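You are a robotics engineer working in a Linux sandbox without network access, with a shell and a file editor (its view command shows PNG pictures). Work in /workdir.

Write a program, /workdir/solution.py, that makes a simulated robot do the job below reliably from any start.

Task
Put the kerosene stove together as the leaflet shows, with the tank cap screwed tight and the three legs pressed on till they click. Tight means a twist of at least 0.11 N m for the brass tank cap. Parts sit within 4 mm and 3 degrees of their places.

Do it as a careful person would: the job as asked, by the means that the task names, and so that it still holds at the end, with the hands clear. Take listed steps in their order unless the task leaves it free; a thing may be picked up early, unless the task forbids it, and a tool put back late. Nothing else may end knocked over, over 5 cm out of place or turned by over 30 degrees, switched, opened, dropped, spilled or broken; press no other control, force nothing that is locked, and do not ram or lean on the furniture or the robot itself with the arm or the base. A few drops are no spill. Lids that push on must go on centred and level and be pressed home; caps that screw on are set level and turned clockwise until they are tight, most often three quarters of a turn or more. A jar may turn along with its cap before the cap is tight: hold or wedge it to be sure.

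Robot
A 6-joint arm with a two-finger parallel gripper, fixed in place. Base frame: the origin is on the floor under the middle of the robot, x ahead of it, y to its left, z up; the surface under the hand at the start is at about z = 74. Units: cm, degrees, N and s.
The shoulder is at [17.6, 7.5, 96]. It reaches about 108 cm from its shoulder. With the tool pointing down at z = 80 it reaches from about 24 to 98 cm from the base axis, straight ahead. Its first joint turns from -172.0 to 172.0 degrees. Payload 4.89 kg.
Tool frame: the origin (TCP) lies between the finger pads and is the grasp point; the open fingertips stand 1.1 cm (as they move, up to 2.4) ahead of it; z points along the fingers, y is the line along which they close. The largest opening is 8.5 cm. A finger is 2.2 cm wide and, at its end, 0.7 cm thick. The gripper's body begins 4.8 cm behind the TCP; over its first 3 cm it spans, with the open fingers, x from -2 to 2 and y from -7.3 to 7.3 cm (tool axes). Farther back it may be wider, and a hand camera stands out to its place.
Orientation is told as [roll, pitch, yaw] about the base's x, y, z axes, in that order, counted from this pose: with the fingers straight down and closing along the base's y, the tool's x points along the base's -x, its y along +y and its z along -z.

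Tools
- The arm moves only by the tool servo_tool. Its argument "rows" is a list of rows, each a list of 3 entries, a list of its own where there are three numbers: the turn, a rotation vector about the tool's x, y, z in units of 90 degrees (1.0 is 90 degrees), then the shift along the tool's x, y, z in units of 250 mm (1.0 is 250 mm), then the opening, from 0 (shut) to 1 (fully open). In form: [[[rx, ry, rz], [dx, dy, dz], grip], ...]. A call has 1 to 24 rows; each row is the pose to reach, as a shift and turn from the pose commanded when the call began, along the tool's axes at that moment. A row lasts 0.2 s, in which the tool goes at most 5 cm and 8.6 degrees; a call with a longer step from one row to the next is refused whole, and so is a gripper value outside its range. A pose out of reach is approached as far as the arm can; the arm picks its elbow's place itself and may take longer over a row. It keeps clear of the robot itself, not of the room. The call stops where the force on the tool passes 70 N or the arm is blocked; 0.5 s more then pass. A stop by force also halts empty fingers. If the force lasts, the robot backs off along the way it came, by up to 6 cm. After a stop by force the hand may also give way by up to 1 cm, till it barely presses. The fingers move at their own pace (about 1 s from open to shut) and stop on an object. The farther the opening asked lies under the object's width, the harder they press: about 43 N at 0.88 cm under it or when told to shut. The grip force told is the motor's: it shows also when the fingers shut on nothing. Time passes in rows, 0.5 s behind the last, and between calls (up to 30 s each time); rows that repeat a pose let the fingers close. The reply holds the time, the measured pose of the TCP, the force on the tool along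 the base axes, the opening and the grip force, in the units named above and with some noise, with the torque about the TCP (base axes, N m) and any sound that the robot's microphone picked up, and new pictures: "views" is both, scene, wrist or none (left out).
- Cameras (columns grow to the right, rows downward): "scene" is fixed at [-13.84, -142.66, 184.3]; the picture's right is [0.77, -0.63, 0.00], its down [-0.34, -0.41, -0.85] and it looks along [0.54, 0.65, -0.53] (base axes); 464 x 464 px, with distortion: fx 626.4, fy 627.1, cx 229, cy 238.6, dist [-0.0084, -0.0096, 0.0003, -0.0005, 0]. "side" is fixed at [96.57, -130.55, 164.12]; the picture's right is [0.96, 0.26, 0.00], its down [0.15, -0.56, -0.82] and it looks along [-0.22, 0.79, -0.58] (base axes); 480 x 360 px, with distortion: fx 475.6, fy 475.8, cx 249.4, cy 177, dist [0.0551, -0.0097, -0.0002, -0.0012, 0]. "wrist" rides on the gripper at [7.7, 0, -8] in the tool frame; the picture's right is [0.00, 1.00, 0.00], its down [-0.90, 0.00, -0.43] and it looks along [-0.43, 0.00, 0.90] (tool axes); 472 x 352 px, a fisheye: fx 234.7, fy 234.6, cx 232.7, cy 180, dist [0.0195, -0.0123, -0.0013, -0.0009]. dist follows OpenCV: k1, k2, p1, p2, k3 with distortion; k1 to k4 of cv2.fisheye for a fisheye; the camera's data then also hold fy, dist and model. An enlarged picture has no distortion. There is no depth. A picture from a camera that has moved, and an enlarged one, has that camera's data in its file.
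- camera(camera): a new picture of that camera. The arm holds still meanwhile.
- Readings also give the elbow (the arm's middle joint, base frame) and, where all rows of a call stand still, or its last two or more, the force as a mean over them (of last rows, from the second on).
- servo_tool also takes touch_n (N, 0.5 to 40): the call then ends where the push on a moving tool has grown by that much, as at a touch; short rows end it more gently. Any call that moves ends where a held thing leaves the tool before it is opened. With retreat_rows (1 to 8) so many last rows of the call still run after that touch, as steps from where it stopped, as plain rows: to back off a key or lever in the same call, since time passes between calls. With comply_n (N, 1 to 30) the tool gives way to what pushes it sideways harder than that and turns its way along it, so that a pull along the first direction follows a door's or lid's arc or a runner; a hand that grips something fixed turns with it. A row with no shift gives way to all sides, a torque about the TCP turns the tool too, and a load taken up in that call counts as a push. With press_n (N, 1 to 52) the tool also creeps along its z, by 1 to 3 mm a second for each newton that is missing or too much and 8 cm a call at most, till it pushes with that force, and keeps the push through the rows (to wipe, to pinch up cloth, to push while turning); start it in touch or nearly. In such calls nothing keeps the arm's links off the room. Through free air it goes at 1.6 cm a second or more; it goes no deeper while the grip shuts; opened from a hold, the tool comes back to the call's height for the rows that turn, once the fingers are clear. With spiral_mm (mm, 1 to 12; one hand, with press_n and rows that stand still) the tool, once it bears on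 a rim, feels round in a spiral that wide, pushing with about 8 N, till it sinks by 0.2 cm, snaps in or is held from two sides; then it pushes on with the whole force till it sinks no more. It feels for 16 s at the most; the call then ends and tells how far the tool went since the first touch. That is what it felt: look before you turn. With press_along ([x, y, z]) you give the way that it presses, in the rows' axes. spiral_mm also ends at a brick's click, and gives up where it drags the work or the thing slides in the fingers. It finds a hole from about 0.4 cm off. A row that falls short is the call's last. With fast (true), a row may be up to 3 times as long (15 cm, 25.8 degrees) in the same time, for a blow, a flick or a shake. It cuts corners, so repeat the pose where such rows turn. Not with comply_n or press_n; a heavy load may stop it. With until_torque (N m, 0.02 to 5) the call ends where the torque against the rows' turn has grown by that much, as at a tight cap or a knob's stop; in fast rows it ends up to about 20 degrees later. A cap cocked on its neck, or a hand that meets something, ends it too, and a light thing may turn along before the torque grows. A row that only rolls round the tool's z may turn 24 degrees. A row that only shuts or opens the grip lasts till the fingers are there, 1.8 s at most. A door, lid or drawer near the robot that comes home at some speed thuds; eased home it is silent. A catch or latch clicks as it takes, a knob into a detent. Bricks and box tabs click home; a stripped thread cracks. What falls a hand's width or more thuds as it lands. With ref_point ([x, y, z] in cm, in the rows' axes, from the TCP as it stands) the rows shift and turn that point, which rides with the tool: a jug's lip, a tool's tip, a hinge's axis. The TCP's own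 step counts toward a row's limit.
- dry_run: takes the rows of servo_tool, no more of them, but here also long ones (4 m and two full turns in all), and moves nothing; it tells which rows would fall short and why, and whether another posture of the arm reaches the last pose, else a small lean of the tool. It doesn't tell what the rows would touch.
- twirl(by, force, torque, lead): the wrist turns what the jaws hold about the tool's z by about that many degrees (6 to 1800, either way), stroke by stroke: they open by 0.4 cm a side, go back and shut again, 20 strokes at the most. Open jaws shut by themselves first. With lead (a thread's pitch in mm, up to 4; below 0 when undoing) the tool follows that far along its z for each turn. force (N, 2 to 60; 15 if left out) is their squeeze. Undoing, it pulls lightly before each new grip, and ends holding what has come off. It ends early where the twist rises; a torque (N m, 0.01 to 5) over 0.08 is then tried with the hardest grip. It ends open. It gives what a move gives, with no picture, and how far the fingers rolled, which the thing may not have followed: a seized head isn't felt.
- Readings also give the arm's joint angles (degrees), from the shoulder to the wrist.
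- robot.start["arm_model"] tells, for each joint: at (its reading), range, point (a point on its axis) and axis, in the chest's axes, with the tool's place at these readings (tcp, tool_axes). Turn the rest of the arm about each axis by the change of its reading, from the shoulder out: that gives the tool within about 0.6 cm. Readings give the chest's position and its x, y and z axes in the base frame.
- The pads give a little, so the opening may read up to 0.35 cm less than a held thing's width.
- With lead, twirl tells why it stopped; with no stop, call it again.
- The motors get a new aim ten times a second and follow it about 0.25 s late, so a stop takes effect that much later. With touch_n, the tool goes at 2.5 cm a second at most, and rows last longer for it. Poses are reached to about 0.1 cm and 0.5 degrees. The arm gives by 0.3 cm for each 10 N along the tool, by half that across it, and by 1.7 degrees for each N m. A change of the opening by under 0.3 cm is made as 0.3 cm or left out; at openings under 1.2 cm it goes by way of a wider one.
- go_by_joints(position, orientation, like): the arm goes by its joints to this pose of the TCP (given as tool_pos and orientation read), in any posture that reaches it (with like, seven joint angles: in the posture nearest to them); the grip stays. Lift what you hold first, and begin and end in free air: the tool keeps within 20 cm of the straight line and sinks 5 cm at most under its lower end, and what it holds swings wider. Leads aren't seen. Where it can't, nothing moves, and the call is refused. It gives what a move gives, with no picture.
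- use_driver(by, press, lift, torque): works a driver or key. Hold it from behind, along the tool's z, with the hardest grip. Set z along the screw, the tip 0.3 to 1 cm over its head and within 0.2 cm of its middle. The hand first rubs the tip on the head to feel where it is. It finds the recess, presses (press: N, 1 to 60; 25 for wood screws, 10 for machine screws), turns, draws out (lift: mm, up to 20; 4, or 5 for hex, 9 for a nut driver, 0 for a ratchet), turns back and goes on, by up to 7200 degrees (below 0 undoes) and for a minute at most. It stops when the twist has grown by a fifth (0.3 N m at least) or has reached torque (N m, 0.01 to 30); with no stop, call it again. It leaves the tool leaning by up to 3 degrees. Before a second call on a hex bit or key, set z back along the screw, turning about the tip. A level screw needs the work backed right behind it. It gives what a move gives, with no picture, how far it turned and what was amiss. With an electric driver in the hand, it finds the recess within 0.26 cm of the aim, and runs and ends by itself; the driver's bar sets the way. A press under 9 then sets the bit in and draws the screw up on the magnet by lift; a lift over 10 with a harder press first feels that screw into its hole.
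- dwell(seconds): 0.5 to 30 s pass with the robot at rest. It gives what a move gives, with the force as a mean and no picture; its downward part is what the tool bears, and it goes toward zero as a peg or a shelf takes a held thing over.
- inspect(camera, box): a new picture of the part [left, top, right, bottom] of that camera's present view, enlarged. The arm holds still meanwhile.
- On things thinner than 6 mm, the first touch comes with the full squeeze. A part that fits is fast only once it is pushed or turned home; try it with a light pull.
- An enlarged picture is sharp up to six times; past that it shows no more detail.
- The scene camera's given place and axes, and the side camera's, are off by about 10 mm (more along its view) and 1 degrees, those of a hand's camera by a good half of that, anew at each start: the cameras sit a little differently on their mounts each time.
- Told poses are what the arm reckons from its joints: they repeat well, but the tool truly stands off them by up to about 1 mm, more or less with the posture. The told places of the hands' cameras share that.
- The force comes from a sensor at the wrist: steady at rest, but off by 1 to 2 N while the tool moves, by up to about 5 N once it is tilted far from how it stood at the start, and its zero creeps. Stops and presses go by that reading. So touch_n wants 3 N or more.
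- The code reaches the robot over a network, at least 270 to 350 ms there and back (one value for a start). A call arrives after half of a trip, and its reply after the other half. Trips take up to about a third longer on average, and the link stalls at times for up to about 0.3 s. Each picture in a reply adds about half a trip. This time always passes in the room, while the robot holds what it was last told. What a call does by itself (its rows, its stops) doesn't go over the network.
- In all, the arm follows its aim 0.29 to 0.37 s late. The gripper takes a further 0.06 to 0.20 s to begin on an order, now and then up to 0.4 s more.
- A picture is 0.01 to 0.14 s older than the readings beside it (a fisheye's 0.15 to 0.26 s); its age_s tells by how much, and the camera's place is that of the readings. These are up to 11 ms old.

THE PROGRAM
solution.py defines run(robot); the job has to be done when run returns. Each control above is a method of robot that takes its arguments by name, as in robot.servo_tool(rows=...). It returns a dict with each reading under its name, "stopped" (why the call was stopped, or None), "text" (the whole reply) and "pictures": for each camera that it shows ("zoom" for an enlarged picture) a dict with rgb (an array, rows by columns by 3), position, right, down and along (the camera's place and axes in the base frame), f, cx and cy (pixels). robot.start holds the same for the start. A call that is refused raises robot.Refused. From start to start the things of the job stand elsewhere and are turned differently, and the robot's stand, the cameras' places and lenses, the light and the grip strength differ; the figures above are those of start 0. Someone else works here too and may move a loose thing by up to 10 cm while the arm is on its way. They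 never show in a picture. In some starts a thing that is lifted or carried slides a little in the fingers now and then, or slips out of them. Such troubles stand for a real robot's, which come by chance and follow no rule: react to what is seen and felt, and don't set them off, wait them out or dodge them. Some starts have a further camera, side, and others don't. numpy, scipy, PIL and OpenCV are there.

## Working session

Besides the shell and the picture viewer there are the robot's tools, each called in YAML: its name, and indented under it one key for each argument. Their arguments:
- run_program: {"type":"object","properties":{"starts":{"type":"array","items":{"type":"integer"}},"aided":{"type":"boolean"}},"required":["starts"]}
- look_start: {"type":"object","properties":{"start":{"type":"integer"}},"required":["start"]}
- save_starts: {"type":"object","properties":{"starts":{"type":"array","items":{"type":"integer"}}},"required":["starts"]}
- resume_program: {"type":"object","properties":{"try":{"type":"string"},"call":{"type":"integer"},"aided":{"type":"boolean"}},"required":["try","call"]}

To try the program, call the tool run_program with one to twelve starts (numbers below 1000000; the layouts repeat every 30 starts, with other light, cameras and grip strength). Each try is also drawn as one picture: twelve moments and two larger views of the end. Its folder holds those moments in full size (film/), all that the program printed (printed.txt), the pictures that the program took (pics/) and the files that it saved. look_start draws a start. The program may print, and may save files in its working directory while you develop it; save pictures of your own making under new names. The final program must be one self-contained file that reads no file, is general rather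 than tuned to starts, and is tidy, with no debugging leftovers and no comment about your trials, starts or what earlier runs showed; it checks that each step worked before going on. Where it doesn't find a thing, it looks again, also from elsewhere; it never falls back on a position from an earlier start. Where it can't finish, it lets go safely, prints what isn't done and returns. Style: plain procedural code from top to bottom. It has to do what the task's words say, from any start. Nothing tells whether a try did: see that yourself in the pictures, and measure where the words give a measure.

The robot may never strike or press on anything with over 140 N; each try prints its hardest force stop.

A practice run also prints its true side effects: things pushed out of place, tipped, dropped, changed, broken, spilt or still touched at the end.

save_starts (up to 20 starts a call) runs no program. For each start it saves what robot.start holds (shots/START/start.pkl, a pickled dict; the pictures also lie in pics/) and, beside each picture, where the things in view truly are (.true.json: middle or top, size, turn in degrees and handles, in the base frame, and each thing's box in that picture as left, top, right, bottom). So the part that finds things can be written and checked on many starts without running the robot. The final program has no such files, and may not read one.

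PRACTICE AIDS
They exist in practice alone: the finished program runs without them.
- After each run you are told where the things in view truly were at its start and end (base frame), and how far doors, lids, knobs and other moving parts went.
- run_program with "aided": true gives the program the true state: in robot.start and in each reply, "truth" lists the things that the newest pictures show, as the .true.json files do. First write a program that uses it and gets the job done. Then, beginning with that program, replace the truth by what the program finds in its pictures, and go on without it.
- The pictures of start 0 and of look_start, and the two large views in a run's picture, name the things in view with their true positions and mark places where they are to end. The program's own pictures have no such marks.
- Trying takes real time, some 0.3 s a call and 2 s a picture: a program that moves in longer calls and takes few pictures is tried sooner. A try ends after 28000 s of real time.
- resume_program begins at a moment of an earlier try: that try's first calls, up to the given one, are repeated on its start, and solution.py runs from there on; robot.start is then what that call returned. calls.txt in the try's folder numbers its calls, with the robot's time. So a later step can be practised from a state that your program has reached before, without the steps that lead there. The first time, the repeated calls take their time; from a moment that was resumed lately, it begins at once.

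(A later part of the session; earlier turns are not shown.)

```bash
cd /workdir/dev && sed -n 860,1230p core.py
```

```text
        sight = axes @ [-0.26, 0, 0.966]
        pos = point - axes @ [7.7, 0, -8] - distance * sight
        pos = pos + sight * max(safe_height(pos) - pos[2], 0) / min(sight[2], -0.5)
        if stretch(pos, axes) < LONGEST_STRETCH - 1:
            break
    travel(pos, axes, None if state.held else FULL_OPENING)
    return look()


# ---------------------------------------------------------------- finding the things

def survey(turn=0):
    views = []
    for x, y in ((48, -36), (72, -38), (76, 0), (72, 36), (48, 34), (48, 0)):
        travel(np.array([x, y, TABLE + 38]), tool_axes(bearing((x, y)) / 2 + turn), FULL_OPENING)
        views.append(look())
    return views


def find_tank_and_calibrate(far_views):
    """Finds the tank, and from pictures of it how the camera really sits on the wrist. Tells whether that worked."""
    state.mount = np.zeros(6)
    matches = [(tank, view) for view in far_views if (tank := search('tank', [view], height_spread=1.0))]
    if not matches:
        return False
    tank, first = max(matches, key=lambda match: match[0].support)
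    state.mount[:3] = (TABLE - tank.pos[2]) * UP @ first.axes
    tank.pos[2] = TABLE
    views, spread, mount_spread = [first], [0.6, 0.6, 0, 0, 0, 2], [0.5, 0.5, 0.6, 0.6, 0.6, 0.6]
    for turn, distance, pitch in ((0, 34, 0), (70, 25, 10), (0, 22, -8), (-70, 25, 10), (-130, 30, 20)):
        views.append(look_at(tank.pos + 9 * UP, turn, distance, pitch))
        fit([tank], views, spread, mount_spread=mount_spread)
    scan_yaw([tank], views[2:4], 360)
    views = views[1:] + best_views(tank.pos, far_views, 4)
    fit([tank], views, spread, mount_spread=mount_spread)
    if fit([tank], views, spread, mount_spread=mount_spread) < 0.4:
        return False
    state.things['tank'] = tank
    return True


def find_leaflet(views):
    """The best match for the leaflet, which leans back behind the tank, or None."""
    tank = state.things['tank']
    near = best_views(tank.pos + (24, 0, 6), views, 3)
    guesses = [new_thing('leaflet', tank.pos + (x, y, 0), rot([0, 28, 0]))
               for x in range(15, 26, 5) for y in range(-15, 16, 5)]
    leaflet = best_fit(guesses, near, [1.5, 1.5, 0, 0, 0, 1.5])
    return leaflet if fit([leaflet], near, [0.5, 0.5, 0, 0, 0, 1]) > 0.45 else None


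def remember(thing):
    state.things.update({part.name: part for part in with_its_legs(thing)})


def find_everything():
    names = ['top ring', 'jacket', 'board', 'pan support', 'narrow sleeve', 'wide sleeve', 'cap', 'spreader']
    for turn in (0, 70, -70):
        views = survey(turn)
        if 'tank' in state.things or find_tank_and_calibrate(views):
            for name in names:
                if name not in state.things and (thing := search(name, views)):
                    remember(thing)
            if 'leaflet' not in state.things and (leaflet := find_leaflet(views)):
                remember(leaflet)
        missing = [name for name in ['tank', *names] if name not in state.things]
        if not missing and 'leaflet' in state.things:
            break
    if missing:
        raise Unfinished('not found: ' + ', '.join(missing))
    state.homes = [state.things[name].pos for name in names]


def confirm(thing, view, spread):
    """Measures a thing where it is thought to be. If it is not there, its pose stays and False is returned."""
    pose = thing.pos, thing.axes
    found, (least, plenty) = fit([thing], [view], spread), (0.12, 0.3) if is_fallen_leg(thing) else (0.3, 0.45)
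    if found > plenty or found > least and has_its_colour(thing, [view]):
        return True
    thing.pos, thing.axes = pose
    return False


def cuts_through_tray(thing):
    """Whether a sleeve in this pose would reach through the burner's tray, whose rim looks much like its own."""
    x, y, z = (corners_of(thing) - state.things['tank'].pos).T
    return thing.kind in SLEEVES and ((np.hypot(x, y) < 6) & (z < thing.handling.seat - 1.2)).any()


def examine(guess):
    """Looks closely, from the two sides that are least in the way, at where a part seems to be."""
    middle, views, close_views = middle_of(guess), [], []

    def hindrance(turn):
        eye = middle + 25 * UP - 7 * heading(bearing(middle) + turn)
        return abs(turn) / 1000 + sum(hidden(corners_of(guess), eye, other, -0.03).mean() for other in stove())

    for turn in sorted((0, 65, -65, 125, -125), key=hindrance)[:2]:
        views.append(look_at(middle, turn, 26))
        close_views.append(look_closer(views[-1], middle, 10) if guess.kind == 'leg' else views[-1])
    thing = best_pose(guess, views, close_views)
    thing.support = support([thing], close_views) * (has_its_colour(thing, views) and not cuts_through_tray(thing))
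    return thing


def best_match(guesses):
    """The guess that is borne out best by a close look, or None."""
    found = []
    for match in map(examine, guesses):
        least, plenty = (0.2, 0.3) if is_fallen_leg(match) else (0.38, 0.5)
        if match.support > plenty:
            return match
        if match.support > least:
            found.append(match)
    return max(found, key=lambda match: match.support, default=None)


def looks_for(thing):
    """Pictures in which to look for a thing, with the middle and the reach of the search: ever wider."""
    place = np.r_[middle_of(thing)[:2], TABLE + 2]
    views = [look_at(place)]
    yield views, place, (14, 14)
    yield views + [look_at(place, turn) for turn in (70, -70)], place, (22, 22)
    for turn in (0, 70):
        yield survey(turn), TABLE_MIDDLE, TABLE_REACH


def locate(name):
    """Finds a loose part afresh. One that has been handled already may have fallen over."""
    thing = state.things['board' if name in state.pegged else name]
    for views, middle, reach in looks_for(thing):
        found = thing.name not in state.handled and search(thing.name, views, middle, reach)
        if not found and len(views) > 1 and thing.handling:
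            state.handled.add(name)
            found = best_match(likely_poses(thing, views, middle, reach))
        if found:
            remember(found)
            return state.things[name]
    raise Unfinished(f'the {name} is not to be found')


def follow_stove(view, spread=(0.15, 0.15, 0, 0, 0, 0.6)):
    """Measures the stove again in this picture. If it is not there any more, looks for it and returns False."""
    parts = stove()
    if fit(parts, [view], spread) > 0.45 or fit(parts, [view], [0.6, 0.6, 0, 0, 0, 3]) > 0.27:
        return True
    top = max((part for part in parts if part.model.radius > 3), key=lambda part: part.pos[2] + part.model.height)
    for turn in (0, 70, -70):
        view = look_at(top.pos, turn, 36)
        known, state.things = state.things, {}
        places = likely_places(top.name, top.model, [view], top.pos, (15, 15))
        state.things = known
        for place in places[:1]:
            shift_things(parts, place - top.pos)
            fit(parts, [view], [0.4, 0.4, 0, 0, 0, 0])
            scan_yaw(parts, [view], 360)
            if fit(parts, [view], [0.3, 0.3, 0, 0, 0, 2]) > 0.35:
                return False
    raise Unfinished('the stove is not to be found')


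# ---------------------------------------------------------------- picking up

def clearance(pos, axes, opening, things):
    """The least distance from the hand, on its last way in, to the table and to these things."""
    balls = hand_balls(opening)
    centres = np.vstack([pos + (balls[:, :3] - back * UP) @ axes.T for back in (0, 3, 6)])
    radii = np.tile(balls[:, 3], 3)
    least = (centres[:, 2] - TABLE - radii)[radii > 1.5].min()
    for other in things:
        local, bulk = ((centres - other.pos) @ other.axes)[:, None], other.model.bulk
        beside = np.maximum(np.linalg.norm(local[..., :2] - bulk[:, 4:], axis=2) - bulk[:, 1], 0)
        above = np.maximum(np.maximum(local[..., 2] - bulk[:, 3], bulk[:, 2] - local[..., 2]), 0)
        least = min(least, (np.hypot(beside, above).min(1) - radii).min())
    return least


def room_cost(pos, axes, opening, things):
    """Low for poses that are upright and clear of things."""
    room = clearance(pos, axes, opening, things)
    return 3 * length(lean_of(-axes[:, 2])) + 40 * (3 - min(room, 3)) - 300 * min(room, 0) + 400 * (room < -0.4)


def pose_cost(pos, axes, opening, name):
    """Low for poses that are well within reach, upright and clear of the things other than the named one."""
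    twist = abs(yaw_and_lean(pos, axes)[0] - bearing(pos) + 12)
    if twist > 150 or axes[2, 2] > -0.47:
        return 1e4
    overreach = max(0, stretch(pos, axes) - LONGEST_STRETCH, stretch(pos + 4 * UP, axes) - LONGEST_STRETCH)
    cramp = max(0, 30 - length((pos - 24.2 * axes[:, 2] - SHOULDER)[:2]))
    return 0.3 * twist + 100 * overreach + 30 * cramp + room_cost(pos, axes, opening, others(name))


def resting_axes(thing, turn):
    """How a thing is put down while the tool has these axes in its frame: upright, or else on its edge or its side."""
    lean = lean_of(-turn[:, 2])
    if length(lean) < 56:
        return np.eye(3)
    return rot(-(length(lean) - 55 if thing.kind in OVERTURNED else 90) * lean / length(lean))


def pinches(thing, heights, leans):
    """TCP and tool axes, in the thing's frame, of grips all round it, each leaning about its closing line."""
    grip = thing.handling
    upward = np.degrees(np.arctan2(thing.axes[2, 1], thing.axes[2, 0])) * (tilt_of(thing) > 1)
    angles = {'pan support': range(45, 360, 90), 'top ring': range(5, 360, 10)}.get(thing.kind)
    for angle in angles or upward + np.arange(0, 360, 15):
        for side in (1, -1) if grip.wall else (1,):
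            yaw = angle + 90 * side * bool(grip.wall)
            hides_a_hole = thing.kind == 'top ring' and wrap(angle, 120) != 5 * side
            for lean in leans:
                axes = tool_axes(yaw, lean * heading(yaw + 90))
                for height in heights:
                    pinch = grip.wall * heading(angle) + (height + 0.6 + 0.7 * abs(np.sin(np.radians(lean)))) * UP
                    yield pinch - (fingertip(grip.width) - 0.6) * axes[:, 2], axes, 25 * hides_a_hole + 80 * bool(lean)


def upright_grasps(thing):
    """Ways to take a standing thing: (TCP and tool axes in its frame, opening on the way in, extra cost)."""
    grip = thing.handling
    opening = grip.release if thing.pos[2] > TABLE + 3 else grip.approach
    for pos, axes, extra in pinches(thing, [grip.tip], (0, 10, -10, 20, -20, 30, -30, 45, -45)):
        yield pos, axes, opening, extra
    if thing.kind in ('wide sleeve', 'jacket'):
        # A far sleeve is pinched by its near wall with the hand leaning outward, and swings into line with the fingers.
        outward = bearing(thing.pos) - yaw_of(thing.axes)
        rim = thing.model.height * UP - grip.wall * heading(outward)
        for lean in range(4, 62, 2):
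            for side in (1, -1):
                axes = tool_axes(outward + 90 * side, -lean * heading(outward + 90))
                depth = thing.model.height - grip.tip + 0.6 * np.sin(np.radians(lean))
                yield rim - (fingertip(grip.width) - depth) * axes[:, 2], axes, opening + 4 * np.tan(np.radians(lean)), 0


def fallen_grasps(thing):
    """Ways to take a thing that leans or lies, such that the hand can then put it down more upright."""
    grip, ground = thing.handling, corners_of(thing)[:, 2].min()
    heights = (grip.tip, 10.7, 5.5, 2.5) if thing.kind == 'leg' else (grip.tip,)
    slant = 0.1 if thing.model.radius < 2 or grip is OVERTURNED.get(thing.kind) else 0.4
    tips = np.array([(x, 0, fingertip(grip.width)) for x in (-1.1, 1.1)])
    for pos, axes, extra in pinches(thing, heights, np.arange(-grip.steepest, grip.steepest + 1, 7.5)):
        _, closing, pointing = thing.axes[2] @ axes
        if pointing > -0.47 or abs(closing) > slant:
            continue
        lowest = thing.pos[2] + ((pos + tips @ axes.T) @ thing.axes[2]).min()
        pos = pos + max(ground + 0.15 - lowest, 0) * thing.axes[2]
        rest = resting_axes(thing, axes)
        foot = (TABLE - corners_of(new_thing(thing.name, (0, 0, 0), rest))[:, 2].min()) * UP
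        extra += room_cost(foot + rest @ pos, rest @ axes, grip.release, []) + 700 * (1 - rest[2, 2])
        extra += 8 * abs((pos + 1.8 * axes[:, 2])[2] - grip.tip) * (thing.kind == 'leg')
        yield pos, axes, grip.approach, extra
        yield pos, axes, min(grip.width + 1.2, FULL_OPENING), extra + 50


def choose_grasp(thing):
    """The thing, seen from the end that suits best, and the TCP, tool axes and opening with which to take it."""
    tilt, random = tilt_of(thing), np.random.default_rng(state.failures[thing.name])
    if tilt > 100:
        thing.handling = OVERTURNED.get(thing.kind, thing.handling)
    ends = [thing, upended(thing)] if thing.kind in SLEEVES and tilt > 45 else [thing]
    options = [(end, *grasp) for end in ends for grasp in (fallen_grasps if tilt > 8 else upright_grasps)(end)]
    costs = np.array([pose_cost(end.pos + end.axes @ pos, end.axes @ axes, opening, end.name) + extra
                      for end, pos, axes, opening, extra in options])
    if not options or costs.min() > (2250 if tilt > 8 else 1220):
        raise Unfinished(f'the {thing.name} cannot be reached')
    # After repeated failures other grasps get their turn.
    variety = 25 * max(state.failures[thing.name] - 3, 0) * random.uniform(size=len(costs))
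    return options[np.argmin(costs + variety)][:4]


def hold(offset, turn):
    """Notes how the held thing sits in the tool's frame."""
    state.in_hand = offset, turn
    note(state.reply)


def measure_held(views, spread):
    """Measures how the held thing sits in the fingers."""
    thing = state.held
    if thing.kind == 'leg':
        spread = np.multiply(spread, [1, 0.4, 1, 0.2, 0.4, 0])
    found = fit([thing], views, spread, state.pos + 1.5 * state.axes[:, 2], state.axes)
    state.in_hand = state.axes.T @ (thing.pos - state.pos), state.axes.T @ thing.axes
    return found


def follow_held(view):
    """Measures the held thing again, allowing for a slide or a swing in the fingers."""
    check_hold()
    thing, (offset, turn) = state.held, state.in_hand
    near, far = [0.15, 0.1, 0.5, 1.5, 1.5, 1], [0.4, 0.2, 0.8, 4, 6, 3]
    guesses = [(0, 0, near), (0, 0, far)]
    if thing.kind != 'leg':
        guesses += [(swing, slide, far) for swing in sorted(range(-90, 91, 15), key=abs) for slide in (0, 2)]
    best, best_hold = 0.05 if thing.kind == 'leg' else 0.15, None
    for index, (swing, slide, spread) in enumerate(guesses):
        hold((1.5 + slide) * UP + rot([0, swing, 0]) @ (offset - 1.5 * UP), rot([0, swing, 0]) @ turn)
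        found = measure_held([view], spread)
        if found > max(best + 0.1, 0.4 * (index > 1)):
            best, best_hold = found, state.in_hand
        if index and best > 0.42:
            break
    hold(*(best_hold or (offset, turn)))
    if not best_hold or length(lean_of(-state.in_hand[1][:, 2])) > 8:
        raise Retry(f'the {thing.name} does not sit square in the fingers')
    if thing.kind == 'top ring':
        scan_yaw([thing], [view], thing.model.period)
        measure_held([view], [0.05, 0.05, 0.1, 0.5, 0.5, 0.3])
        fit([thing], [view], [0, 0, 0, 0, 0, 1.5], frame=thing.axes)
        hold(state.axes.T @ (thing.pos - state.pos), state.axes.T @ thing.axes)


def pick_up(thing):
    thing, offset, turn, opening = choose_grasp(thing)
    remember(thing)
    name, fallen = thing.name, tilt_of(thing) > 8
    pos, axes = thing.pos + thing.axes @ offset, thing.axes @ turn
    back = -axes[:, 2]
    way = UP if fallen else back
    travel(pos + 5 * back + way * max(0, (safe_height(pos) - pos[2] - 5 * back[2]) / way[2]), axes, opening)
    for distance in (5, 0):
        bumped = move(pos + distance * back, axes, step=1.5 if distance else 0.5, touch_n=5)
        if (bumped and length(state.pos - pos) > 0.6) or not confirm(thing, look(), [0.25, 0.25, 0, 0, 0, 1.5]):
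            move(state.aim + 5 * (way if distance else back), step=1.5)
            raise Retry(f'the {name} is no longer where it was seen')
        if distance:
            pos = thing.pos + thing.axes @ offset
            axes = thing.axes @ turn if thing.kind in ('top ring', 'pan support') else axes
    set_opening(0)
    state.handled.add(name)
    if not -min(0.5, 0.6 * thing.handling.width) < state.reply['opening'] - thing.handling.width < 0.5:
        set_opening(opening)
        move(state.aim + 5 * back, step=1.5)
        raise Retry(f'the fingers did not close on the {name}')
    # The pads bring the part square to themselves, and its wall or its middle between them.
    closing, pinch, upright = state.axes[:, 1], state.pos + 1.5 * state.axes[:, 2], thing.axes[:, 2]
    shift_things([thing], 0, rot(lean_of(upright - upright @ closing * closing, upright)), pinch)
    beside = (thing.pos - pinch) @ closing
    shift_things([thing], (np.sign(beside) * thing.handling.wall - beside) * closing)
    state.held = thing
    hold(state.axes.T @ (thing.pos - state.pos), state.axes.T @ thing.axes)
    state.pegged.pop(name, None)
    if move(state.aim + 3 * UP, step=0.75, touch_n=12):
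        move(pos, step=0.5, touch_n=15)
        let_go()
        raise Retry(f'the {name} is stuck')
    follow_held(look())
    return thing


# ---------------------------------------------------------------- putting down

def hand_pose_for(pos, axes):
    """The tool's pose that gives the held thing this pose."""
    offset, turn = state.in_hand
    return pos - axes @ turn.T @ offset, axes @ turn.T


def level_axes(tool_yaw, yaw=None):
    """Axes for the held thing that set it level with the tool near tool_yaw, and at yaw if its turn matters."""
    axes = tool_axes(tool_yaw) @ state.in_hand[1]
    own = yaw_of(rot(-lean_of(axes[:, 2])) @ axes)
    return spin(own if yaw is None else own + wrap(yaw - own, state.held.model.period))


def table_spots():
    """Places between those where the parts stood, and thus safely on the table."""
    return [(2 * a + b) / 3 for a in state.homes for b in state.homes]


def load_pillars(axes):
```

```bash
cd /workdir/dev && sed -n 1230,1560p core.py; echo ------; cat wrap.py; echo -----; cat inject2.py; echo ----; cat mk.sh; cat resume.py
```

```text
def load_pillars(axes):
    """Cylinders (x, y, radius, bottom), counted from the TCP, that cover the hand and the held thing."""
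    offset, turn = state.in_hand
    balls = hand_balls(state.reply['opening'])
    middles = balls[:, :3] @ axes.T
    held = pillars(Record(model=state.held.model, pos=axes @ offset, axes=axes @ turn))
    return np.vstack([np.c_[middles[:, :2], balls[:, 3], middles[:, 2] - balls[:, 3]], held[:, :4]])


def carry(pos, axes):
    """Takes the held thing towards a pose of the hand, low over free table, so that it can't fall far or on anything."""
    shares = np.linspace(0, 1, 41)
    first, last = yaw_and_lean(state.aim, state.aim_axes), yaw_and_lean(pos, axes)
    angles = first + shares[:, None] * (last - first)
    all_axes = [tool_axes(row[0], row[1:]) for row in angles]
    load = np.array([load_pillars(some) for some in all_axes])[:, :, None]
    fixed = np.vstack([pillars(other) for other in others(state.held.name)])
    # The thing must clear obstacles even if it slides down as far as the fingers still touch it.
    own = slice(-len(state.held.model.bulk), None)
    margins = np.zeros((load.shape[1], 1))
    margins[own] = max(state.held.model.height - state.held.handling.tip - 1.5, 0)

    def route(via):
        corners = np.array([state.aim, via, pos])[:, :2]
        marks = np.r_[0, np.cumsum(np.linalg.norm(np.diff(corners, axis=0), axis=1) + 1e-6)]
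        way = np.transpose([np.interp(shares * marks[-1], marks, column) for column in corners.T])
        gaps = np.linalg.norm(way[:, None, None] + load[..., :2] - fixed[:, :2], axis=3) - load[..., 2] - fixed[:, 2]
        heights = (np.where(gaps < 3, fixed[:, 4] + margins, TABLE) - load[..., 3]).max((1, 2)) + 2.5
        heights[[0, -1]] = np.maximum(heights[[0, -1]], (state.aim[2], pos[2]))
        heights = ndimage.maximum_filter1d(heights, 3)
        heights = (heights - 2 * marks[-1] * np.abs(shares[:, None] - shares)).max(1)
        fall = heights + load[:, -1, 0, 3] - TABLE + 20 * (gaps[:, own] < 0).any((1, 2))
        stations = np.c_[way, heights, angles]
        overreach = max(stretch(stations[i, :3], all_axes[i]) for i in range(2, 41, 5)) - LONGEST_STRETCH
        return (fall.mean() + 5) * marks[-1] + 500 * max(overreach, 0), stations

    _, stations = min(map(route, [pos, *table_spots()]), key=lambda option: option[0])
    if follow(stations, step=2.5):
        move(state.aim + 4 * UP, step=1.5)
        raise Retry('the arm was stopped on its way')


def bring(pos, axes):
    """Brings the held thing exactly to a pose close by."""
    for attempt in range(3):
        turn = axes @ state.held.axes.T if attempt == 0 else np.eye(3)
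        shift = pos - (state.pos + turn @ (state.held.pos - state.pos))
        if attempt and length(shift[:2]) < 0.04:
            return
        if move(state.aim + shift, turn @ state.aim_axes, step=0.5, turn=2, touch_n=6):
            return


def lower_till_touch(height):
    """Lowers the held thing till it bears on something, its foot at most a little under this height. False if nothing
    was felt.
    """
    above = state.held.pos[2] - height
    if above > 2.5 and move(state.aim - (above - 2) * UP, step=1.5, touch_n=4):
        return True
    return bool(move(state.aim - (state.held.pos[2] - height + 0.8) * UP, step=0.2, touch_n=3.5))


def let_go():
    thing, state.held = state.held, None
    move(state.aim + 0.12 * UP)
    set_opening(thing.handling.release)
    move(state.aim - thing.handling.retreat * state.aim_axes[:, 2], step=2.5)


def put_on_table():
    """Puts the held thing on a free spot of the table, as upright as the hand can turn it and easy to take again."""
    thing, turn = state.held, state.in_hand[1].T
    rest, lean = resting_axes(thing, turn), lean_of(-turn[:, 2])
    model_pose = new_thing(thing.name, (0, 0, 0), rest)
    corners = corners_of(model_pose)
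    foot = -np.r_[middle_of(model_pose)[:2], corners[:, 2].min()]
    size = np.linalg.norm((corners + foot)[:, :2], axis=1).max()
    taken = np.vstack([pillars(other) for other in others(thing.name)])
    spots = [spot for spot in table_spots() if 36 < length((spot - SHOULDER)[:2]) < 80]
    options = []
    for spot in spots:
        room = (np.linalg.norm(taken[:, :2] - spot[:2], axis=1) - taken[:, 2]).min() - size
        for yaw in range(0, 360, 30) if room > 1 else ():
            pose = np.r_[spot[:2], TABLE] + spin(yaw) @ foot, spin(yaw) @ rest
            pos, axes = hand_pose_for(*pose)
            next_axes = pose[1] @ rot(-lean if rest[2, 2] > 0.5 else lean * (45 / length(lean) - 1)) @ turn
            hand_poses = (pos, axes), (pos - thing.handling.retreat * axes[:, 2], axes), (pos, next_axes)
            cost = sum(pose_cost(*hand_pose, thing.handling.release, thing.name) for hand_pose in hand_poses)
            options.append((cost - 25 * min(room, 9) + 1.5 * length(spot - thing.pos), pose))
    if not options:
        raise Unfinished(f'there is no room to put the {thing.name} down')
    pos, axes = min(options, key=lambda option: option[0])[1]
    carry(*hand_pose_for(pos, axes))
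    if not lower_till_touch(pos[2]):
        move(state.aim - 1.5 * UP, step=0.2, touch_n=3.5)
    let_go()
    thing.pos, thing.axes = np.r_[thing.pos[:2], pos[2]], axes
    return thing


# ---------------------------------------------------------------- fitting the parts

def seat_of(thing):
    """Where a part belongs: its foot, its yaw (None if that is free) and a yaw of the tool that suits the place."""
    tank = state.things['tank']
    yaw, tool_yaw, place = yaw_of(tank.axes), 0, (0, 0)
    if thing.name == 'cap':
        place = NECK
    if thing.name in LEGS:
        place, tool_yaw = STUDS[LEGS.index(thing.name)], yaw + (50, -60, 60)[LEGS.index(thing.name)]
    pos = tank.pos + tank.axes @ np.r_[place, thing.handling.seat]
    carrier = state.things.get({'spreader': 'narrow sleeve', 'pan support': 'top ring'}.get(thing.name))
    if carrier:
        pos[:2] += 0.7 * (carrier.pos - pos)[:2]
    return pos, yaw if thing.name in ('top ring', 'pan support') else None, tool_yaw


def goal_of(thing, height, twist=0.0):
    pos, yaw, tool_yaw = seat_of(thing)
    return pos + height * UP, level_axes(tool_yaw, yaw) @ spin(twist)


def line_up(thing):
    """Measures the held part and the stove in one picture. False if the stove had to be looked for."""
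    view = look()
    follow_held(view)
    if not follow_stove(view, [0.15, 0.15, 0, 0, 0, 0 if thing.name in ORDER[-2:] else 0.6]):
        return False
    if thing.kind in ('cap', 'leg') and thing.pos[2] < seat_of(thing)[0][2] + thing.handling.lead + 1:
        views = [view, look_closer(view, thing.pos - UP, 4.5)]
        measure_held(views, [0.08, 0.08, 0.15, 0.7, 0.7, 0])
        fit(stove(), views[1:], [0.06, 0.06, 0, 0, 0, 0])
    return True


def gap_over_seat(thing):
    follow_held(look())
    return thing.pos[2] - seat_of(thing)[0][2]


def set_on_seat(thing):
    """Carries the held part to the stove and lowers it onto its seat."""
    lead, slack = thing.handling.lead, thing.handling.slack
    for _ in range(3):
        carry(*hand_pose_for(*goal_of(thing, lead)))
        if line_up(thing):
            break
    for twist in (0, 0, 1.2, -1.2):
        pos, axes = goal_of(thing, lead)
        if abs(thing.pos[2] - pos[2]) > 1 or twist:
            bring(np.r_[pos[:2], max(thing.pos[2], pos[2])], axes)
            move(state.aim + (pos[2] - thing.pos[2]) * UP, step=1.5, touch_n=4)
            if not line_up(thing):
                break
        bring(*goal_of(thing, 2.0, twist))
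        felt = lower_till_touch(seat_of(thing)[0][2])
        gap = gap_over_seat(thing)
        if thing.kind in ('cap', 'leg') and slack < gap < 2:
            move(wait=3, press_n=6, spiral_mm=3)
            gap = gap_over_seat(thing)
        if felt and gap < slack:
            return
        move(state.aim + lead * UP, step=1)
    raise Retry(f'the {thing.name} does not go down onto its seat')


def screw_tight():
    """Turns the cap clockwise till the twist is well over what counts as tight."""
    first = yaw_and_lean(state.aim, state.aim_axes)[0]
    early = move(axes=spin(-120 - first) @ state.aim_axes, turn=15, press_n=4, until_torque=0.17)
    rolled = first - yaw_and_lean(state.pos, state.axes)[0]
    cap, state.held = state.held, None
    stopped = early
    for _ in range(4):
        if stopped:
            break
        reply = note(state.robot.twirl(by=400, force=30, torque=0.17, lead=2))
        rolled, stopped = rolled + abs(reply['fingers rolled']), reply['stopped']
    tight = 'torque' in str(stopped) and rolled > 270
    if not tight:
        note(state.robot.twirl(by=-min(rolled + 30, 1200), force=30, lead=-2))
    aim_at_present_pose()
    set_opening(cap.handling.release)
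    move(state.aim + 7 * UP, step=2.5)
    # The tank may have turned a little about the cap, which stayed under the hand.
    neck = np.r_[state.pos[:2], seat_of(cap)[0][2]]
    shift_things(stove(), neck - seat_of(cap)[0])
    fit(stove(), [look()], [0.15, 0.15, 0, 0, 0, 4], neck)
    cap.pos, cap.axes = seat_of(cap)[0] - 0.45 * tight * UP, np.eye(3)
    if not tight:
        raise Retry('the cap did not run down its thread')


def press_till_click():
    for force in (12, 22, 32, 42, 50):
        if not state.clicked:
            move(wait=4, press_n=force)
    if not state.clicked:
        move(state.aim + 4 * UP, step=0.5)
        raise Retry(f'the {state.held.name} did not click')
    leg = state.held
    let_go()
    leg.pos, leg.axes = seat_of(leg)[0] - 0.1 * UP, np.eye(3)


def is_in_place(thing, views):
    """Measures a part that was let go on the stove, and tells whether it sits where it belongs."""
    seat, yaw, _ = seat_of(thing)
    seat[2] -= {'cap': 0.45, 'leg': 0.1}.get(thing.kind, 0)
    level = np.r_[thing.pos[:2], seat[2]], spin(yaw_of(thing.axes))
    thing.pos, thing.axes = level
    loose = fit([thing], views, [0.4, 0.4, 0.6, 3, 3, 1.5])
    loose_pose = thing.pos, thing.axes
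    thing.pos, thing.axes = level
    seated = fit([thing], views, [0.15, 0.15, 0, 0, 0, 1])
    if seated < 0.3 or loose > seated + 0.12:
        thing.pos, thing.axes = loose_pose
    if max(seated, loose) < 0.3:
        return False
    turned = 0 if yaw is None else abs(wrap(yaw_of(thing.axes) - yaw, thing.model.period))
    tank = state.things['tank']
    aside = length((thing.pos - (seat if thing.kind in ('cap', 'leg') else tank.pos))[:2])
    if aside > 0.38 or abs(thing.pos[2] - seat[2]) > 0.38 or tilt_of(thing) > 3 or turned > 2.8:
        return False
    if thing.kind in ('cap', 'leg'):
        thing.pos, thing.axes = seat, tank.axes
    return True


def views_of_stove(turns=(0, 60)):
    """Two pictures of the stove from above; its pose is measured afresh in them."""
    top = max(part.pos[2] + part.model.height for part in stove())
    views = []
    for turn in turns:
        view = look_at(np.r_[state.things['tank'].pos[:2], top - 2], turn, 26, 15)
        views = views + [view] if follow_stove(view) else [look()]
    if not state.things['top ring'].fitted:
        fit([part for part in stove() if part.kind in ('tank', 'cap', 'leg')], views, [0.1, 0.1, 0, 0, 0, 0.5])
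    return views


def review_stove():
    """Looks at the stove again. Loose parts that are seen out of place from all sides have to be fitted anew."""
    covers = {'narrow sleeve': 'spreader', 'wide sleeve': 'top ring', 'jacket': 'top ring'}
    astray = [part for part in stove() if part.kind not in ('tank', 'cap', 'leg')
              and not (part.name in covers and state.things[covers[part.name]].fitted)]
    for turns in ((0, 60), (-60, 120)):
        views = views_of_stove(turns)
        astray = [part for part in astray if len(outline(part, views[0], clear_mask(views[0]))[0]) > 60
                  and not is_in_place(part, views)]
        if not astray:
            return
    for part in astray:
        part.fitted = False
    raise Retry('out of place: ' + ', '.join(part.name for part in astray))


def fit_part(name):
    """One try at a part: picks it up, seats it, fastens it and checks it."""
    thing = state.held and best_match([put_on_table()]) or locate(name)
    remember(thing)
    if name in state.handled and length((thing.pos - state.things['tank'].pos)[:2]) < 20 or state.failures[name] % 3 == 2:
        review_stove()
    thing = pick_up(thing)
    state.clicked = False
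    set_on_seat(thing)
    if name == 'cap':
        screw_tight()
    elif name in LEGS:
        press_till_click()
    else:
        let_go()
        view = look()
        if not (follow_stove(view) and is_in_place(thing, [view])) and not is_in_place(thing, views_of_stove()):
            raise Retry(f'the {name} does not sit in its place')
    thing.fitted = True


def still_to_fit():
    return [name for name in ORDER if name not in state.things or not state.things[name].fitted]


def assemble():
    find_everything()
    while still_to_fit():
        name = still_to_fit()[0]
        try:
            fit_part(name)
            print(f'Fitted the {name}.')
            if name in (LEGS[-1], ORDER[-1]):
                review_stove()
        except Retry as trouble:
            print(f'Again: {trouble}.')
            state.failures[name] += 1
            if state.failures[name] > 9:
                raise Unfinished(f'the {name} could not be fitted') from trouble
            if state.failures[name] > 1 and name not in state.pegged:
                state.handled.add(name)


def withdraw():
    """Puts down whatever is still held and takes the hand clear."""
    if state.held:
        put_on_table()
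    travel(state.aim, state.aim_axes, FULL_OPENING)


def run(robot):
    vars(state).update(robot=robot, things={}, pegged=dict(zip(LEGS, PEGS)), homes=[], handled=set(), held=None,
                       in_hand=None, clicked=False, failures=dict.fromkeys(ORDER, 0), mount=np.zeros(6),
                       opening=FULL_OPENING)
    note(robot.start)
    aim_at_present_pose()
    try:
        assemble()
        print('The stove is put together.')
    except (Unfinished, Retry, robot.Refused) as trouble:
        print(f'Stopped: {trouble}. Not done:', ', '.join(still_to_fit()))
    try:
        withdraw()
    except (Unfinished, Retry, robot.Refused) as trouble:
        print(f'The hand could not be taken clear: {trouble}.')
------


# ======== DEV WRAPPER
import pickle, time, traceback, sys
np.set_printoptions(suppress=True, legacy='1.25', precision=2)
LOG = []; TXT = []
NAME={'stove tank':'tank','brass tank cap':'cap','narrow flame sleeve':'narrow sleeve','flame spreader':'spreader','wide flame sleeve':'wide sleeve','heat jacket':'jacket','peg board':'board','stove leg':'leg','stove top ring':'top ring','pan support':'pan support'}
def say(*a): TXT.append(f"{state.reply['time']:6.1f} " + ' '.join(map(str, a)))
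_print = print
def print(*a): say('##', *a); _print(f"{state.reply['time']:.0f}", *a) if not str(a[0]).startswith('Fitted') else None
_make_view = make_view
def make_view(p):
    v = _make_view(p); v.n = len(LOG)
    LOG.append(dict(cam=p, pos=state.pos, axes=state.axes, opening=state.reply['opening'], truth=getattr(state, 'truth', None), time=state.reply['time'], mount=state.mount.copy(), held=state.held and state.held.name,
        tag=' '.join(f.name for f in traceback.extract_stack()[-4:-2]), things={n: (t.pos.copy(), t.axes.copy(), t.fitted) for n, t in state.things.items()}))
    return v
def terr(t):
    c = [u for u in getattr(state, 'truth', []) if NAME.get(u['name']) == t.kind]
    if not c: return ''
    u = min(c, key=lambda u: length(t.pos[:2] - u['centre'][:2])); h = {'tank': 10.2, 'cap': 1.5, 'spreader': 2.2, 'leg': 14.4, 'board': 2.8, 'pan support': 3.2}.get(t.kind, t.model.height)
    return f"err {t.pos + t.axes[:, 2] * h / 2 - u['centre']} true tilt {u['tilt']}"
_fit = fit
def fit(things, views, spread, *a, **k):
    p = things[0].pos; s = _fit(things, views, spread, *a, **k); t = things[0]
    if sys._getframe(2).f_code.co_name not in ('best_fit', 'best_pose'): say(f"  fit {sys._getframe(1).f_code.co_name} {t.name}+{len(things)-1} v{[v.n for v in views]} s={s:.2f} pos={t.pos} d={t.pos-p} tilt={tilt_of(t):.1f} yaw={yaw_of(t.axes):.1f}", terr(t), state.mount if 'mount_spread' in k else '')
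    return s
_move = follow
GAP = [99, '']
def leaflet_gap(stations):
    if 'leaflet' not in state.things: return
    lf = state.things['leaflet']; S = np.vstack([np.r_[state.aim, yaw_and_lean(state.aim, state.aim_axes)], stations])
    for a, b in zip(S, S[1:]):
        for s in np.linspace(a, b, 2 + int(length((b - a)[:4]) / 4)):
            ax = tool_axes(s[3], s[4:]); B = hand_balls(state.reply['opening']); P, R = s[:3] + B[:, :3] @ ax.T, B[:, 3]
            if state.held:
                C = corners_of(Record(model=state.held.model, pos=s[:3] + ax @ state.in_hand[0], axes=ax @ state.in_hand[1])); P, R = np.vstack([P, C]), np.r_[R, np.zeros(len(C))]
            q = (P - lf.pos) @ lf.axes - [0, 0, 15]
            g = (np.linalg.norm(np.maximum(np.abs(q) - [0.2, 21, 15], 0), axis=1) - R).min()
            if g < GAP[0]: GAP[:] = round(g, 1), f"{state.reply['time']:.0f} {state.held and state.held.name}"
def follow(*a, **k):
    leaflet_gap(a[0])
    try: return _move(*a, **k)
    finally:
        r = state.reply
        if sys._getframe(1).f_code.co_name == 'carry': say('  carry', *[np.round(x, 0) for x in a[0][::5, :3]])
        if r['stopped'] or r.get('heard') or 'press_n' in k or k.get('wait'): say(f"  move {[f.name for f in traceback.extract_stack() if f.name not in ('follow', 'move')][-1]} p={r['tool_pos']} o={r['orientation']} F={r['contact_force']} w={r['opening']} {r.get('heard') or ''} {str(r['stopped'])[:60]}")
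def traced(name):
    f = globals()[name]
    def g(*a, **k):
        r = f(*a, **k); out = getattr(r, 'name', r)
        if name == 'choose_grasp': out = (r[1], yaw_and_lean(r[0].pos, r[0].axes @ r[2]), r[3], round(tilt_of(r[0])))
        if name in ('examine', 'best_match') and r: out = (r.name, r.pos, round(tilt_of(r)), round(r.support, 2), terr(r))
        if name == 'likely_poses': out = [(middle_of(x), round(tilt_of(x))) for x in r]
        say(name, [x if isinstance(x, str) else getattr(x, 'name', '') for x in a], '->', out); return r
    globals()[name] = g
for _n in ('search', 'gap_over_seat', 'is_in_place', 'choose_grasp', 'put_on_table', 'screw_tight', 'examine', 'best_match', 'likely_poses', 'review_stove'): traced(_n)
_run = run
def run(robot):
    t0 = time.process_time()
    class Spy:
        start = robot.start; Refused = robot.Refused
        def __getattr__(self, n):
            def f(**k):
                r = getattr(robot, n)(**k)
                if r.get('truth'): state.truth = r['truth']
                if n == 'twirl': say('  twirl', k['by'], r.get('fingers rolled'), r['stopped'], r.get('heard'))
                return r
            return f
    try: _run(Spy())
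    finally:
        _print('cpu', round(time.process_time() - t0), 'pics', len(LOG), 'leaflet gap', *GAP)
        pickle.dump(LOG, open('log.pkl', 'wb')); open('trace.txt', 'w').write('\n'.join(TXT))
-----

# ======== DROP INJECTION OVER THE SEAT
RNG = np.random.default_rng()
PLAN = set(PICK())
_line_up = line_up
def line_up(thing):
    if thing.name in PLAN and thing.pos[2] < seat_of(thing)[0][2] + thing.handling.lead + 1:
        PLAN.discard(thing.name); w = state.reply['opening']; state.held = None
        print(f'INJECT {thing.name} over seat {thing.pos[2] - seat_of(thing)[0][2]:.1f}')
        move(opening=min(w + 0.6, FULL_OPENING), wait=3)
        raise Retry(f'the {thing.name} left the fingers')
    return _line_up(thing)
----
#!/bin/bash
# usage: mk.sh [python expression giving the parts to drop]
cd /workdir/dev
if [ -z "$1" ]; then cat core.py wrap.py > ../solution.py; else (cat core.py wrap.py; echo "PICK = lambda: $1"; cat inject.py) > ../solution.py; fi
python3 -c "import ast;ast.parse(open('/workdir/solution.py').read())"
# usage: resume.py RUN IDX NAME  -> builds solution.py that goes on from the state at picture IDX with NAME loose
import sys,pickle,numpy as np
run,idx,name=sys.argv[1],int(sys.argv[2]),sys.argv[3]
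L=pickle.load(open(f'/workdir/runs/{run}/log.pkl','rb')); l=L[idx]
first=[x for x in L if len(x['things'])>=12][0]
homes=[first['things'][n][0].tolist() for n in ['top ring','jacket','board','pan support','narrow sleeve','wide sleeve','cap','spreader']]
things={n:(p.tolist(),a.tolist(),bool(f)) for n,(p,a,f) in l['things'].items()}
extra=f'''
def find_everything():
    state.mount = np.array({l['mount'].tolist()}); state.homes = [np.array(h) for h in {homes}]
    for n, (p, a, f) in {things}.items():
        state.things[n] = new_thing(n, p, np.array(a)); state.things[n].fitted = f
        if f: state.pegged.pop(n, None)
    state.handled.add({name!r}); state.failures[{name!r}] = 1
_still = still_to_fit
def still_to_fit(): return [n for n in _still() if ORDER.index(n) <= ORDER.index({name!r})]
'''
open('/workdir/solution.py','w').write(open('/workdir/dev/core.py').read()+open('/workdir/dev/wrap.py').read()+extra)
```

```bash
cd /workdir/runs && ls | tail -8; for r in 045_start*; do echo "== $r"; grep -n -E "##|examine|best_match|likely_poses|stuck" $r/trace.txt | cut -c1-230 | head -40; done | head -120
```

```text
044_start18
044_start21
044_start24
044_start7
045_start11
045_start12
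045_start6
045_start8
== 045_start11
83: 101.9 ## INJECT cap over seat 3.5
85: 104.0 ## Again: the cap left the fingers.
86: 115.7 likely_poses ['cap', '', '', ''] -> [(array([ 59.77, -11.75,  81.8 ]), 11)]
87: 124.8 examine ['cap'] -> ('cap', array([ 60.01, -11.63,  80.73]), 15, 0.71, 'err [ 0.12  0.02 -0.14] true tilt 0')
88: 124.8 best_match [''] -> ('cap', array([ 60.01, -11.63,  80.73]), 15, 0.71, 'err [ 0.12  0.02 -0.14] true tilt 0')
122: 233.9 ## Fitted the cap.
135: 262.9 ## INJECT narrow sleeve over seat 2.5
137: 264.8 ## Again: the narrow sleeve left the fingers.
138: 275.8 likely_poses ['narrow sleeve', '', '', ''] -> [(array([ 69.77, -10.1 ,  86.59]), 0)]
139: 285.2 examine ['narrow sleeve'] -> ('narrow sleeve', array([ 69.82, -10.15,  83.44]), 0, 0.66, 'err [-0.09 -0.04  0.04] true tilt 0')
140: 285.2 best_match [''] -> ('narrow sleeve', array([ 69.82, -10.15,  83.44]), 0, 0.66, 'err [-0.09 -0.04  0.04] true tilt 0')
167: 326.1 ## Fitted the narrow sleeve.
178: 349.9 ## INJECT spreader over seat 3.1
180: 351.8 ## Again: the spreader left the fingers.
181: 363.3 likely_poses ['spreader', '', '', ''] -> [(array([ 69.66, -10.14,  90.28]), 5), (array([52.66,  7.97, 77.13]), 60), (array([91.97, -6.96, 85.74]), 40)]
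182: 372.0 examine ['spreader'] -> ('spreader', array([ 69.74, -10.07,  89.4 ]), 0, 0.82, 'err [-0.05  0.03  0.  ] true tilt 0')
183: 372.0 best_match [''] -> ('spreader', array([ 69.74, -10.07,  89.4 ]), 0, 0.82, 'err [-0.05  0.03  0.  ] true tilt 0')
207: 404.9 ## Fitted the spreader.
220: 437.2 ## INJECT wide sleeve over seat 2.4
222: 439.3 ## Again: the wide sleeve left the fingers.
223: 450.8 likely_poses ['wide sleeve', '', '', ''] -> [(array([70.12, -9.99, 87.45]), 4)]
224: 460.3 examine ['wide sleeve'] -> ('wide sleeve', array([ 69.84, -10.03,  83.43]), 0, 0.74, 'err [-0.15 -0.04  0.03] true tilt 0')
225: 460.3 best_match [''] -> ('wide sleeve', array([ 69.84, -10.03,  83.43]), 0, 0.74, 'err [-0.15 -0.04  0.03] true tilt 0')
255: 504.3 ## Fitted the wide sleeve.
268: 538.4 ## INJECT jacket over seat 2.5
270: 540.1 ## Again: the jacket left the fingers.
271: 551.0 likely_poses ['jacket', '', '', ''] -> [(array([69.85, -9.99, 88.01]), 3)]
272: 561.8 examine ['jacket'] -> ('jacket', array([69.82, -9.88, 83.37]), 1, 0.74, 'err [-0.04  0.07 -0.03] true tilt 0')
273: 561.8 best_match [''] -> ('jacket', array([69.82, -9.88, 83.37]), 1, 0.74, 'err [-0.04  0.07 -0.03] true tilt 0')
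306: 605.3 ## Fitted the jacket.
319: 636.0 ## INJECT leg 1 over seat 4.5
321: 637.9 ## Again: the leg 1 left the fingers.
322: 650.1 likely_poses ['leg 1', '', '', ''] -> [(array([ 84.01, -14.52,  77.07]), 68), (array([ 97.34, -19.65,  95.26]), 3), (array([96.76, -1.23, 93.53]), 3)]
323: 660.6 examine ['leg 1'] -> ('leg 1', array([ 88.37, -19.13,  74.91]), 90, 0.33, 'err [-0.67  1.93 -2.69] true tilt 118')
324: 660.6 best_match [''] -> ('leg 1', array([ 88.37, -19.13,  74.91]), 90, 0.33, 'err [-0.67  1.93 -2.69] true tilt 118')
327: 678.8 ## Again: the leg 1 is no longer where it was seen.
328: 690.9 likely_poses ['leg 1', '', '', ''] -> [(array([ 83.88, -14.75,  77.91]), 59)]
329: 701.9 examine ['leg 1'] -> ('leg 1', array([ 80.17, -10.97,  80.9 ]), 119, 0.41, 'err [ 0.05  0.03 -0.22] true tilt 118')
330: 701.9 best_match [''] -> ('leg 1', array([ 80.17, -10.97,  80.9 ]), 119, 0.41, 'err [ 0.05  0.03 -0.22] true tilt 118')
350: 732.1 ## Again: the leg 1 does not sit square in the fingers.
== 045_start12
79: 107.4 ## INJECT cap over seat 3.5
81: 109.4 ## Again: the cap left the fingers.
82: 121.7 likely_poses ['cap', '', '', ''] -> [(array([54.73,  3.23, 81.95]), 12)]
83: 131.2 examine ['cap'] -> ('cap', array([54.88,  3.18, 80.92]), 9, 0.65, 'err [-0.03  0.03  0.06] true tilt 0')
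84: 131.2 best_match [''] -> ('cap', array([54.88,  3.18, 80.92]), 9, 0.65, 'err [-0.03  0.03  0.06] true tilt 0')
114: 248.6 ## Fitted the cap.
129: 283.6 ## INJECT narrow sleeve over seat 2.5
131: 285.6 ## Again: the narrow sleeve left the fingers.
132: 297.9 likely_poses ['narrow sleeve', '', '', ''] -> [(array([65.38,  5.12, 86.67]), 3)]
133: 307.6 examine ['narrow sleeve'] -> ('narrow sleeve', array([65.59,  5.35, 83.46]), 3, 0.64, 'err [0.14 0.13 0.06] true tilt 0')
134: 307.6 best_match [''] -> ('narrow sleeve', array([65.59,  5.35, 83.46]), 3, 0.64, 'err [0.14 0.13 0.06] true tilt 0')
161: 350.0 ## Fitted the narrow sleeve.
172: 375.7 ## INJECT spreader over seat 3.1
174: 377.7 ## Again: the spreader left the fingers.
175: 389.7 likely_poses ['spreader', '', '', ''] -> [(array([83.1 ,  5.54, 77.04]), 55), (array([87.21,  5.6 , 85.11]), 40), (array([83.32, 10.64, 77.  ]), 54)]
176: 398.9 examine ['spreader'] -> ('spreader', array([84.37,  5.45, 76.95]), 72, 0.53, 'err [ 20.11   0.42 -13.2 ] true tilt 0')
177: 398.9 best_match [''] -> ('spreader', array([84.37,  5.45, 76.95]), 72, 0.53, 'err [ 20.11   0.42 -13.2 ] true tilt 0')
192: 423.3 ## Again: out of place: narrow sleeve.
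193: 438.1 likely_poses ['narrow sleeve', '', '', ''] -> [(array([50.54, 23.03, 79.12]), 121)]
194: 448.4 examine ['narrow sleeve'] -> ('narrow sleeve', array([48.36, 26.51, 77.56]), 90, 0.0, 'err [-14.98  18.78  -9.14] true tilt 0')
195: 448.4 best_match [''] -> None
196: 470.8 likely_poses ['narrow sleeve', '', '', ''] -> [(array([ 36.83, -61.83,  77.6 ]), 90), (array([ 43.45, -61.9 ,  77.6 ]), 90), (array([ 32.96, -78.66,  77.9 ]), 96)]
197: 502.1 examine ['narrow sleeve'] -> ('narrow sleeve', array([ 33.78, -61.73,  77.58]), 90, 0.0, 'err [-28.12 -66.7   -9.12] true tilt 0')
198: 509.1 examine ['narrow sleeve'] -> ('narrow sleeve', array([ 46.57, -63.07,  77.58]), 90, 0.0, 'err [-21.93 -68.03  -9.12] true tilt 0')
199: 516.5 examine ['narrow sleeve'] -> ('narrow sleeve', array([ 28.86, -78.53,  77.58]), 90, 0.0, 'err [-33.04 -83.54  -9.12] true tilt 0')
200: 516.5 best_match [''] -> None
201: 535.9 likely_poses ['narrow sleeve', '', '', ''] -> [(array([ 77.49, -62.04,  78.51]), 111), (array([ 58.91, -67.28,  78.85]), 52), (array([ 53.82, -67.52,  78.83]), 53)]
202: 563.9 examine ['narrow sleeve'] -> ('narrow sleeve', array([ 77.34, -65.45,  79.47]), 103, 0.0, 'err [ 12.14 -67.24  -7.98] true tilt 0')
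203: 571.8 examine ['narrow sleeve'] -> ('narrow sleeve', array([ 59.21, -66.91,  74.  ]), 0, 0.0, 'err [ -5.99 -71.91  -9.4 ] true tilt 0')
204: 579.1 examine ['narrow sleeve'] -> ('narrow sleeve', array([ 53.92, -65.24,  77.96]), 68, 0.0, 'err [-11.29 -73.29  -7.48] true tilt 0')
205: 579.1 best_match [''] -> None
206: 579.1 ## Stopped: the narrow sleeve is not to be found. Not done: narrow sleeve, spreader, wide sleeve, jacket, leg 1, leg 2, leg 3, top ring, pan support
== 045_start6
83: 108.2 ## INJECT cap over seat 3.5
85: 110.2 ## Again: the cap left the fingers.
86: 122.7 likely_poses ['cap', '', '', ''] -> [(array([54.72, -6.7 , 81.98]), 10), (array([61.09, -4.83, 83.88]), 114)]
87: 132.1 examine ['cap'] -> ('cap', array([55.09, -6.67, 80.72]), 13, 0.71, 'err [ 0.14  0.05 -0.15] true tilt 0')
88: 132.1 best_match [''] -> ('cap', array([55.09, -6.67, 80.72]), 13, 0.71, 'err [ 0.14  0.05 -0.15] true tilt 0')
122: 260.8 ## Again: the cap did not run down its thread.
123: 273.4 likely_poses ['cap', '', '', ''] -> [(array([53.07, -7.04, 80.95]), 5), (array([59.71, -4.91, 82.2 ]), 114)]
124: 283.0 examine ['cap'] -> ('cap', array([53.18, -6.93, 80.55]), 12, 0.68, 'err [ 0.12  0.03 -0.02] true tilt 0')
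125: 283.0 best_match [''] -> ('cap', array([53.18, -6.93, 80.55]), 12, 0.68, 'err [ 0.12  0.03 -0.02] true tilt 0')
139: 313.7 ## Again: the cap does not sit square in the fingers.
143: 324.1 ## Again: the arm was stopped on its way.
148: 340.4 examine ['cap'] -> ('cap', array([67.35, 46.59, 75.44]), 90, 0.0, 'err [ 0.63 -0.14 -6.96] true tilt 5')
149: 340.4 best_match [''] -> None
150: 353.3 likely_poses ['cap', '', '', ''] -> [(array([68.29, 24.35, 76.22]), 60)]
151: 363.3 examine ['cap'] -> ('cap', array([68.26, 24.97, 75.42]), 90, 0.0, 'err [  1.5  -21.77  -6.98] true tilt 5')
152: 363.3 best_match [''] -> None
153: 386.4 likely_poses ['cap', '', '', ''] -> []
154: 386.4 best_match [''] -> None
155: 430.3 likely_poses ['cap', '', '', ''] -> []
156: 430.3 best_match [''] -> None
157: 430.3 ## Stopped: the cap is not to be found. Not done: cap, narrow sleeve, spreader, wide sleeve, jacket, leg 1, leg 2, leg 3, top ring, pan support
== 045_start8
81: 101.5 ## INJECT cap over seat 3.5
83: 103.6 ## Again: the cap left the fingers.
84: 116.0 likely_poses ['cap', '', '', ''] -> [(array([59.67, -6.84, 81.93]), 20)]
85: 125.7 examine ['cap'] -> ('cap', array([60.02, -6.77, 80.82]), 15, 0.75, 'err [ 0.04 -0.04 -0.06] true tilt 0')
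86: 125.7 best_match [''] -> ('cap', array([60.02, -6.77, 80.82]), 15, 0.75, 'err [ 0.04 -0.04 -0.06] true tilt 0')
103: 156.7 ## Again: the cap does not sit square in the fingers.
108: 177.0 examine ['cap'] -> ('cap', array([47.05, -7.47, 73.95]), 0, 0.71, 'err [-0.05 -0.07  0.  ] true tilt 0')
109: 177.0 best_match [''] -> ('cap', array([47.05, -7.47, 73.95]), 0, 0.71, 'err [-0.05 -0.07  0.  ] true tilt 0')
143: 301.5 ## Fitted the cap.
156: 333.5 ## INJECT narrow sleeve over seat 2.5
158: 335.7 ## Again: the narrow sleeve left the fingers.
159: 348.0 likely_poses ['narrow sleeve', '', '', ''] -> [(array([70.04, -5.28, 86.61]), 3)]
160: 357.9 examine ['narrow sleeve'] -> ('narrow sleeve', array([69.98, -5.14, 83.44]), 0, 0.65, 'err [-0.04 -0.04  0.04] true tilt 0')
161: 357.9 best_match [''] -> ('narrow sleeve', array([69.98, -5.14, 83.44]), 0, 0.65, 'err [-0.04 -0.04  0.04] true tilt 0')
188: 402.8 ## Fitted the narrow sleeve.
199: 429.3 ## INJECT spreader over seat 3.0
201: 431.3 ## Again: the spreader left the fingers.
202: 443.4 likely_poses ['spreader', '', '', ''] -> [(array([93.52, -2.05, 83.97]), 41), (array([88.07, -7.33, 77.44]), 53), (array([88.19,  0.69, 77.34]), 54)]
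203: 454.1 examine ['spreader'] -> ('spreader', array([94.47, -1.84, 76.17]), 157, 0.0, 'err [ 24.81   3.32 -15.35] true tilt 0')
204: 463.9 examine ['spreader'] -> ('spreader', array([88.36, -6.69, 76.17]), 157, 0.12, 'err [ 17.96  -1.94 -15.34] true tilt 0')
205: 473.4 examine ['spreader'] -> ('spreader', array([90.98,  0.86, 77.32]), 110, 0.55, 'err [ 19.95   5.76 -13.57] true tilt 0')
206: 473.4 best_match [''] -> ('spreader', array([90.98,  0.86, 77.32]), 110, 0.55, 'err [ 19.95   5.76 -13.57] true tilt 0')
209: 489.8 ## Again: the spreader is no longer where it was seen.
```

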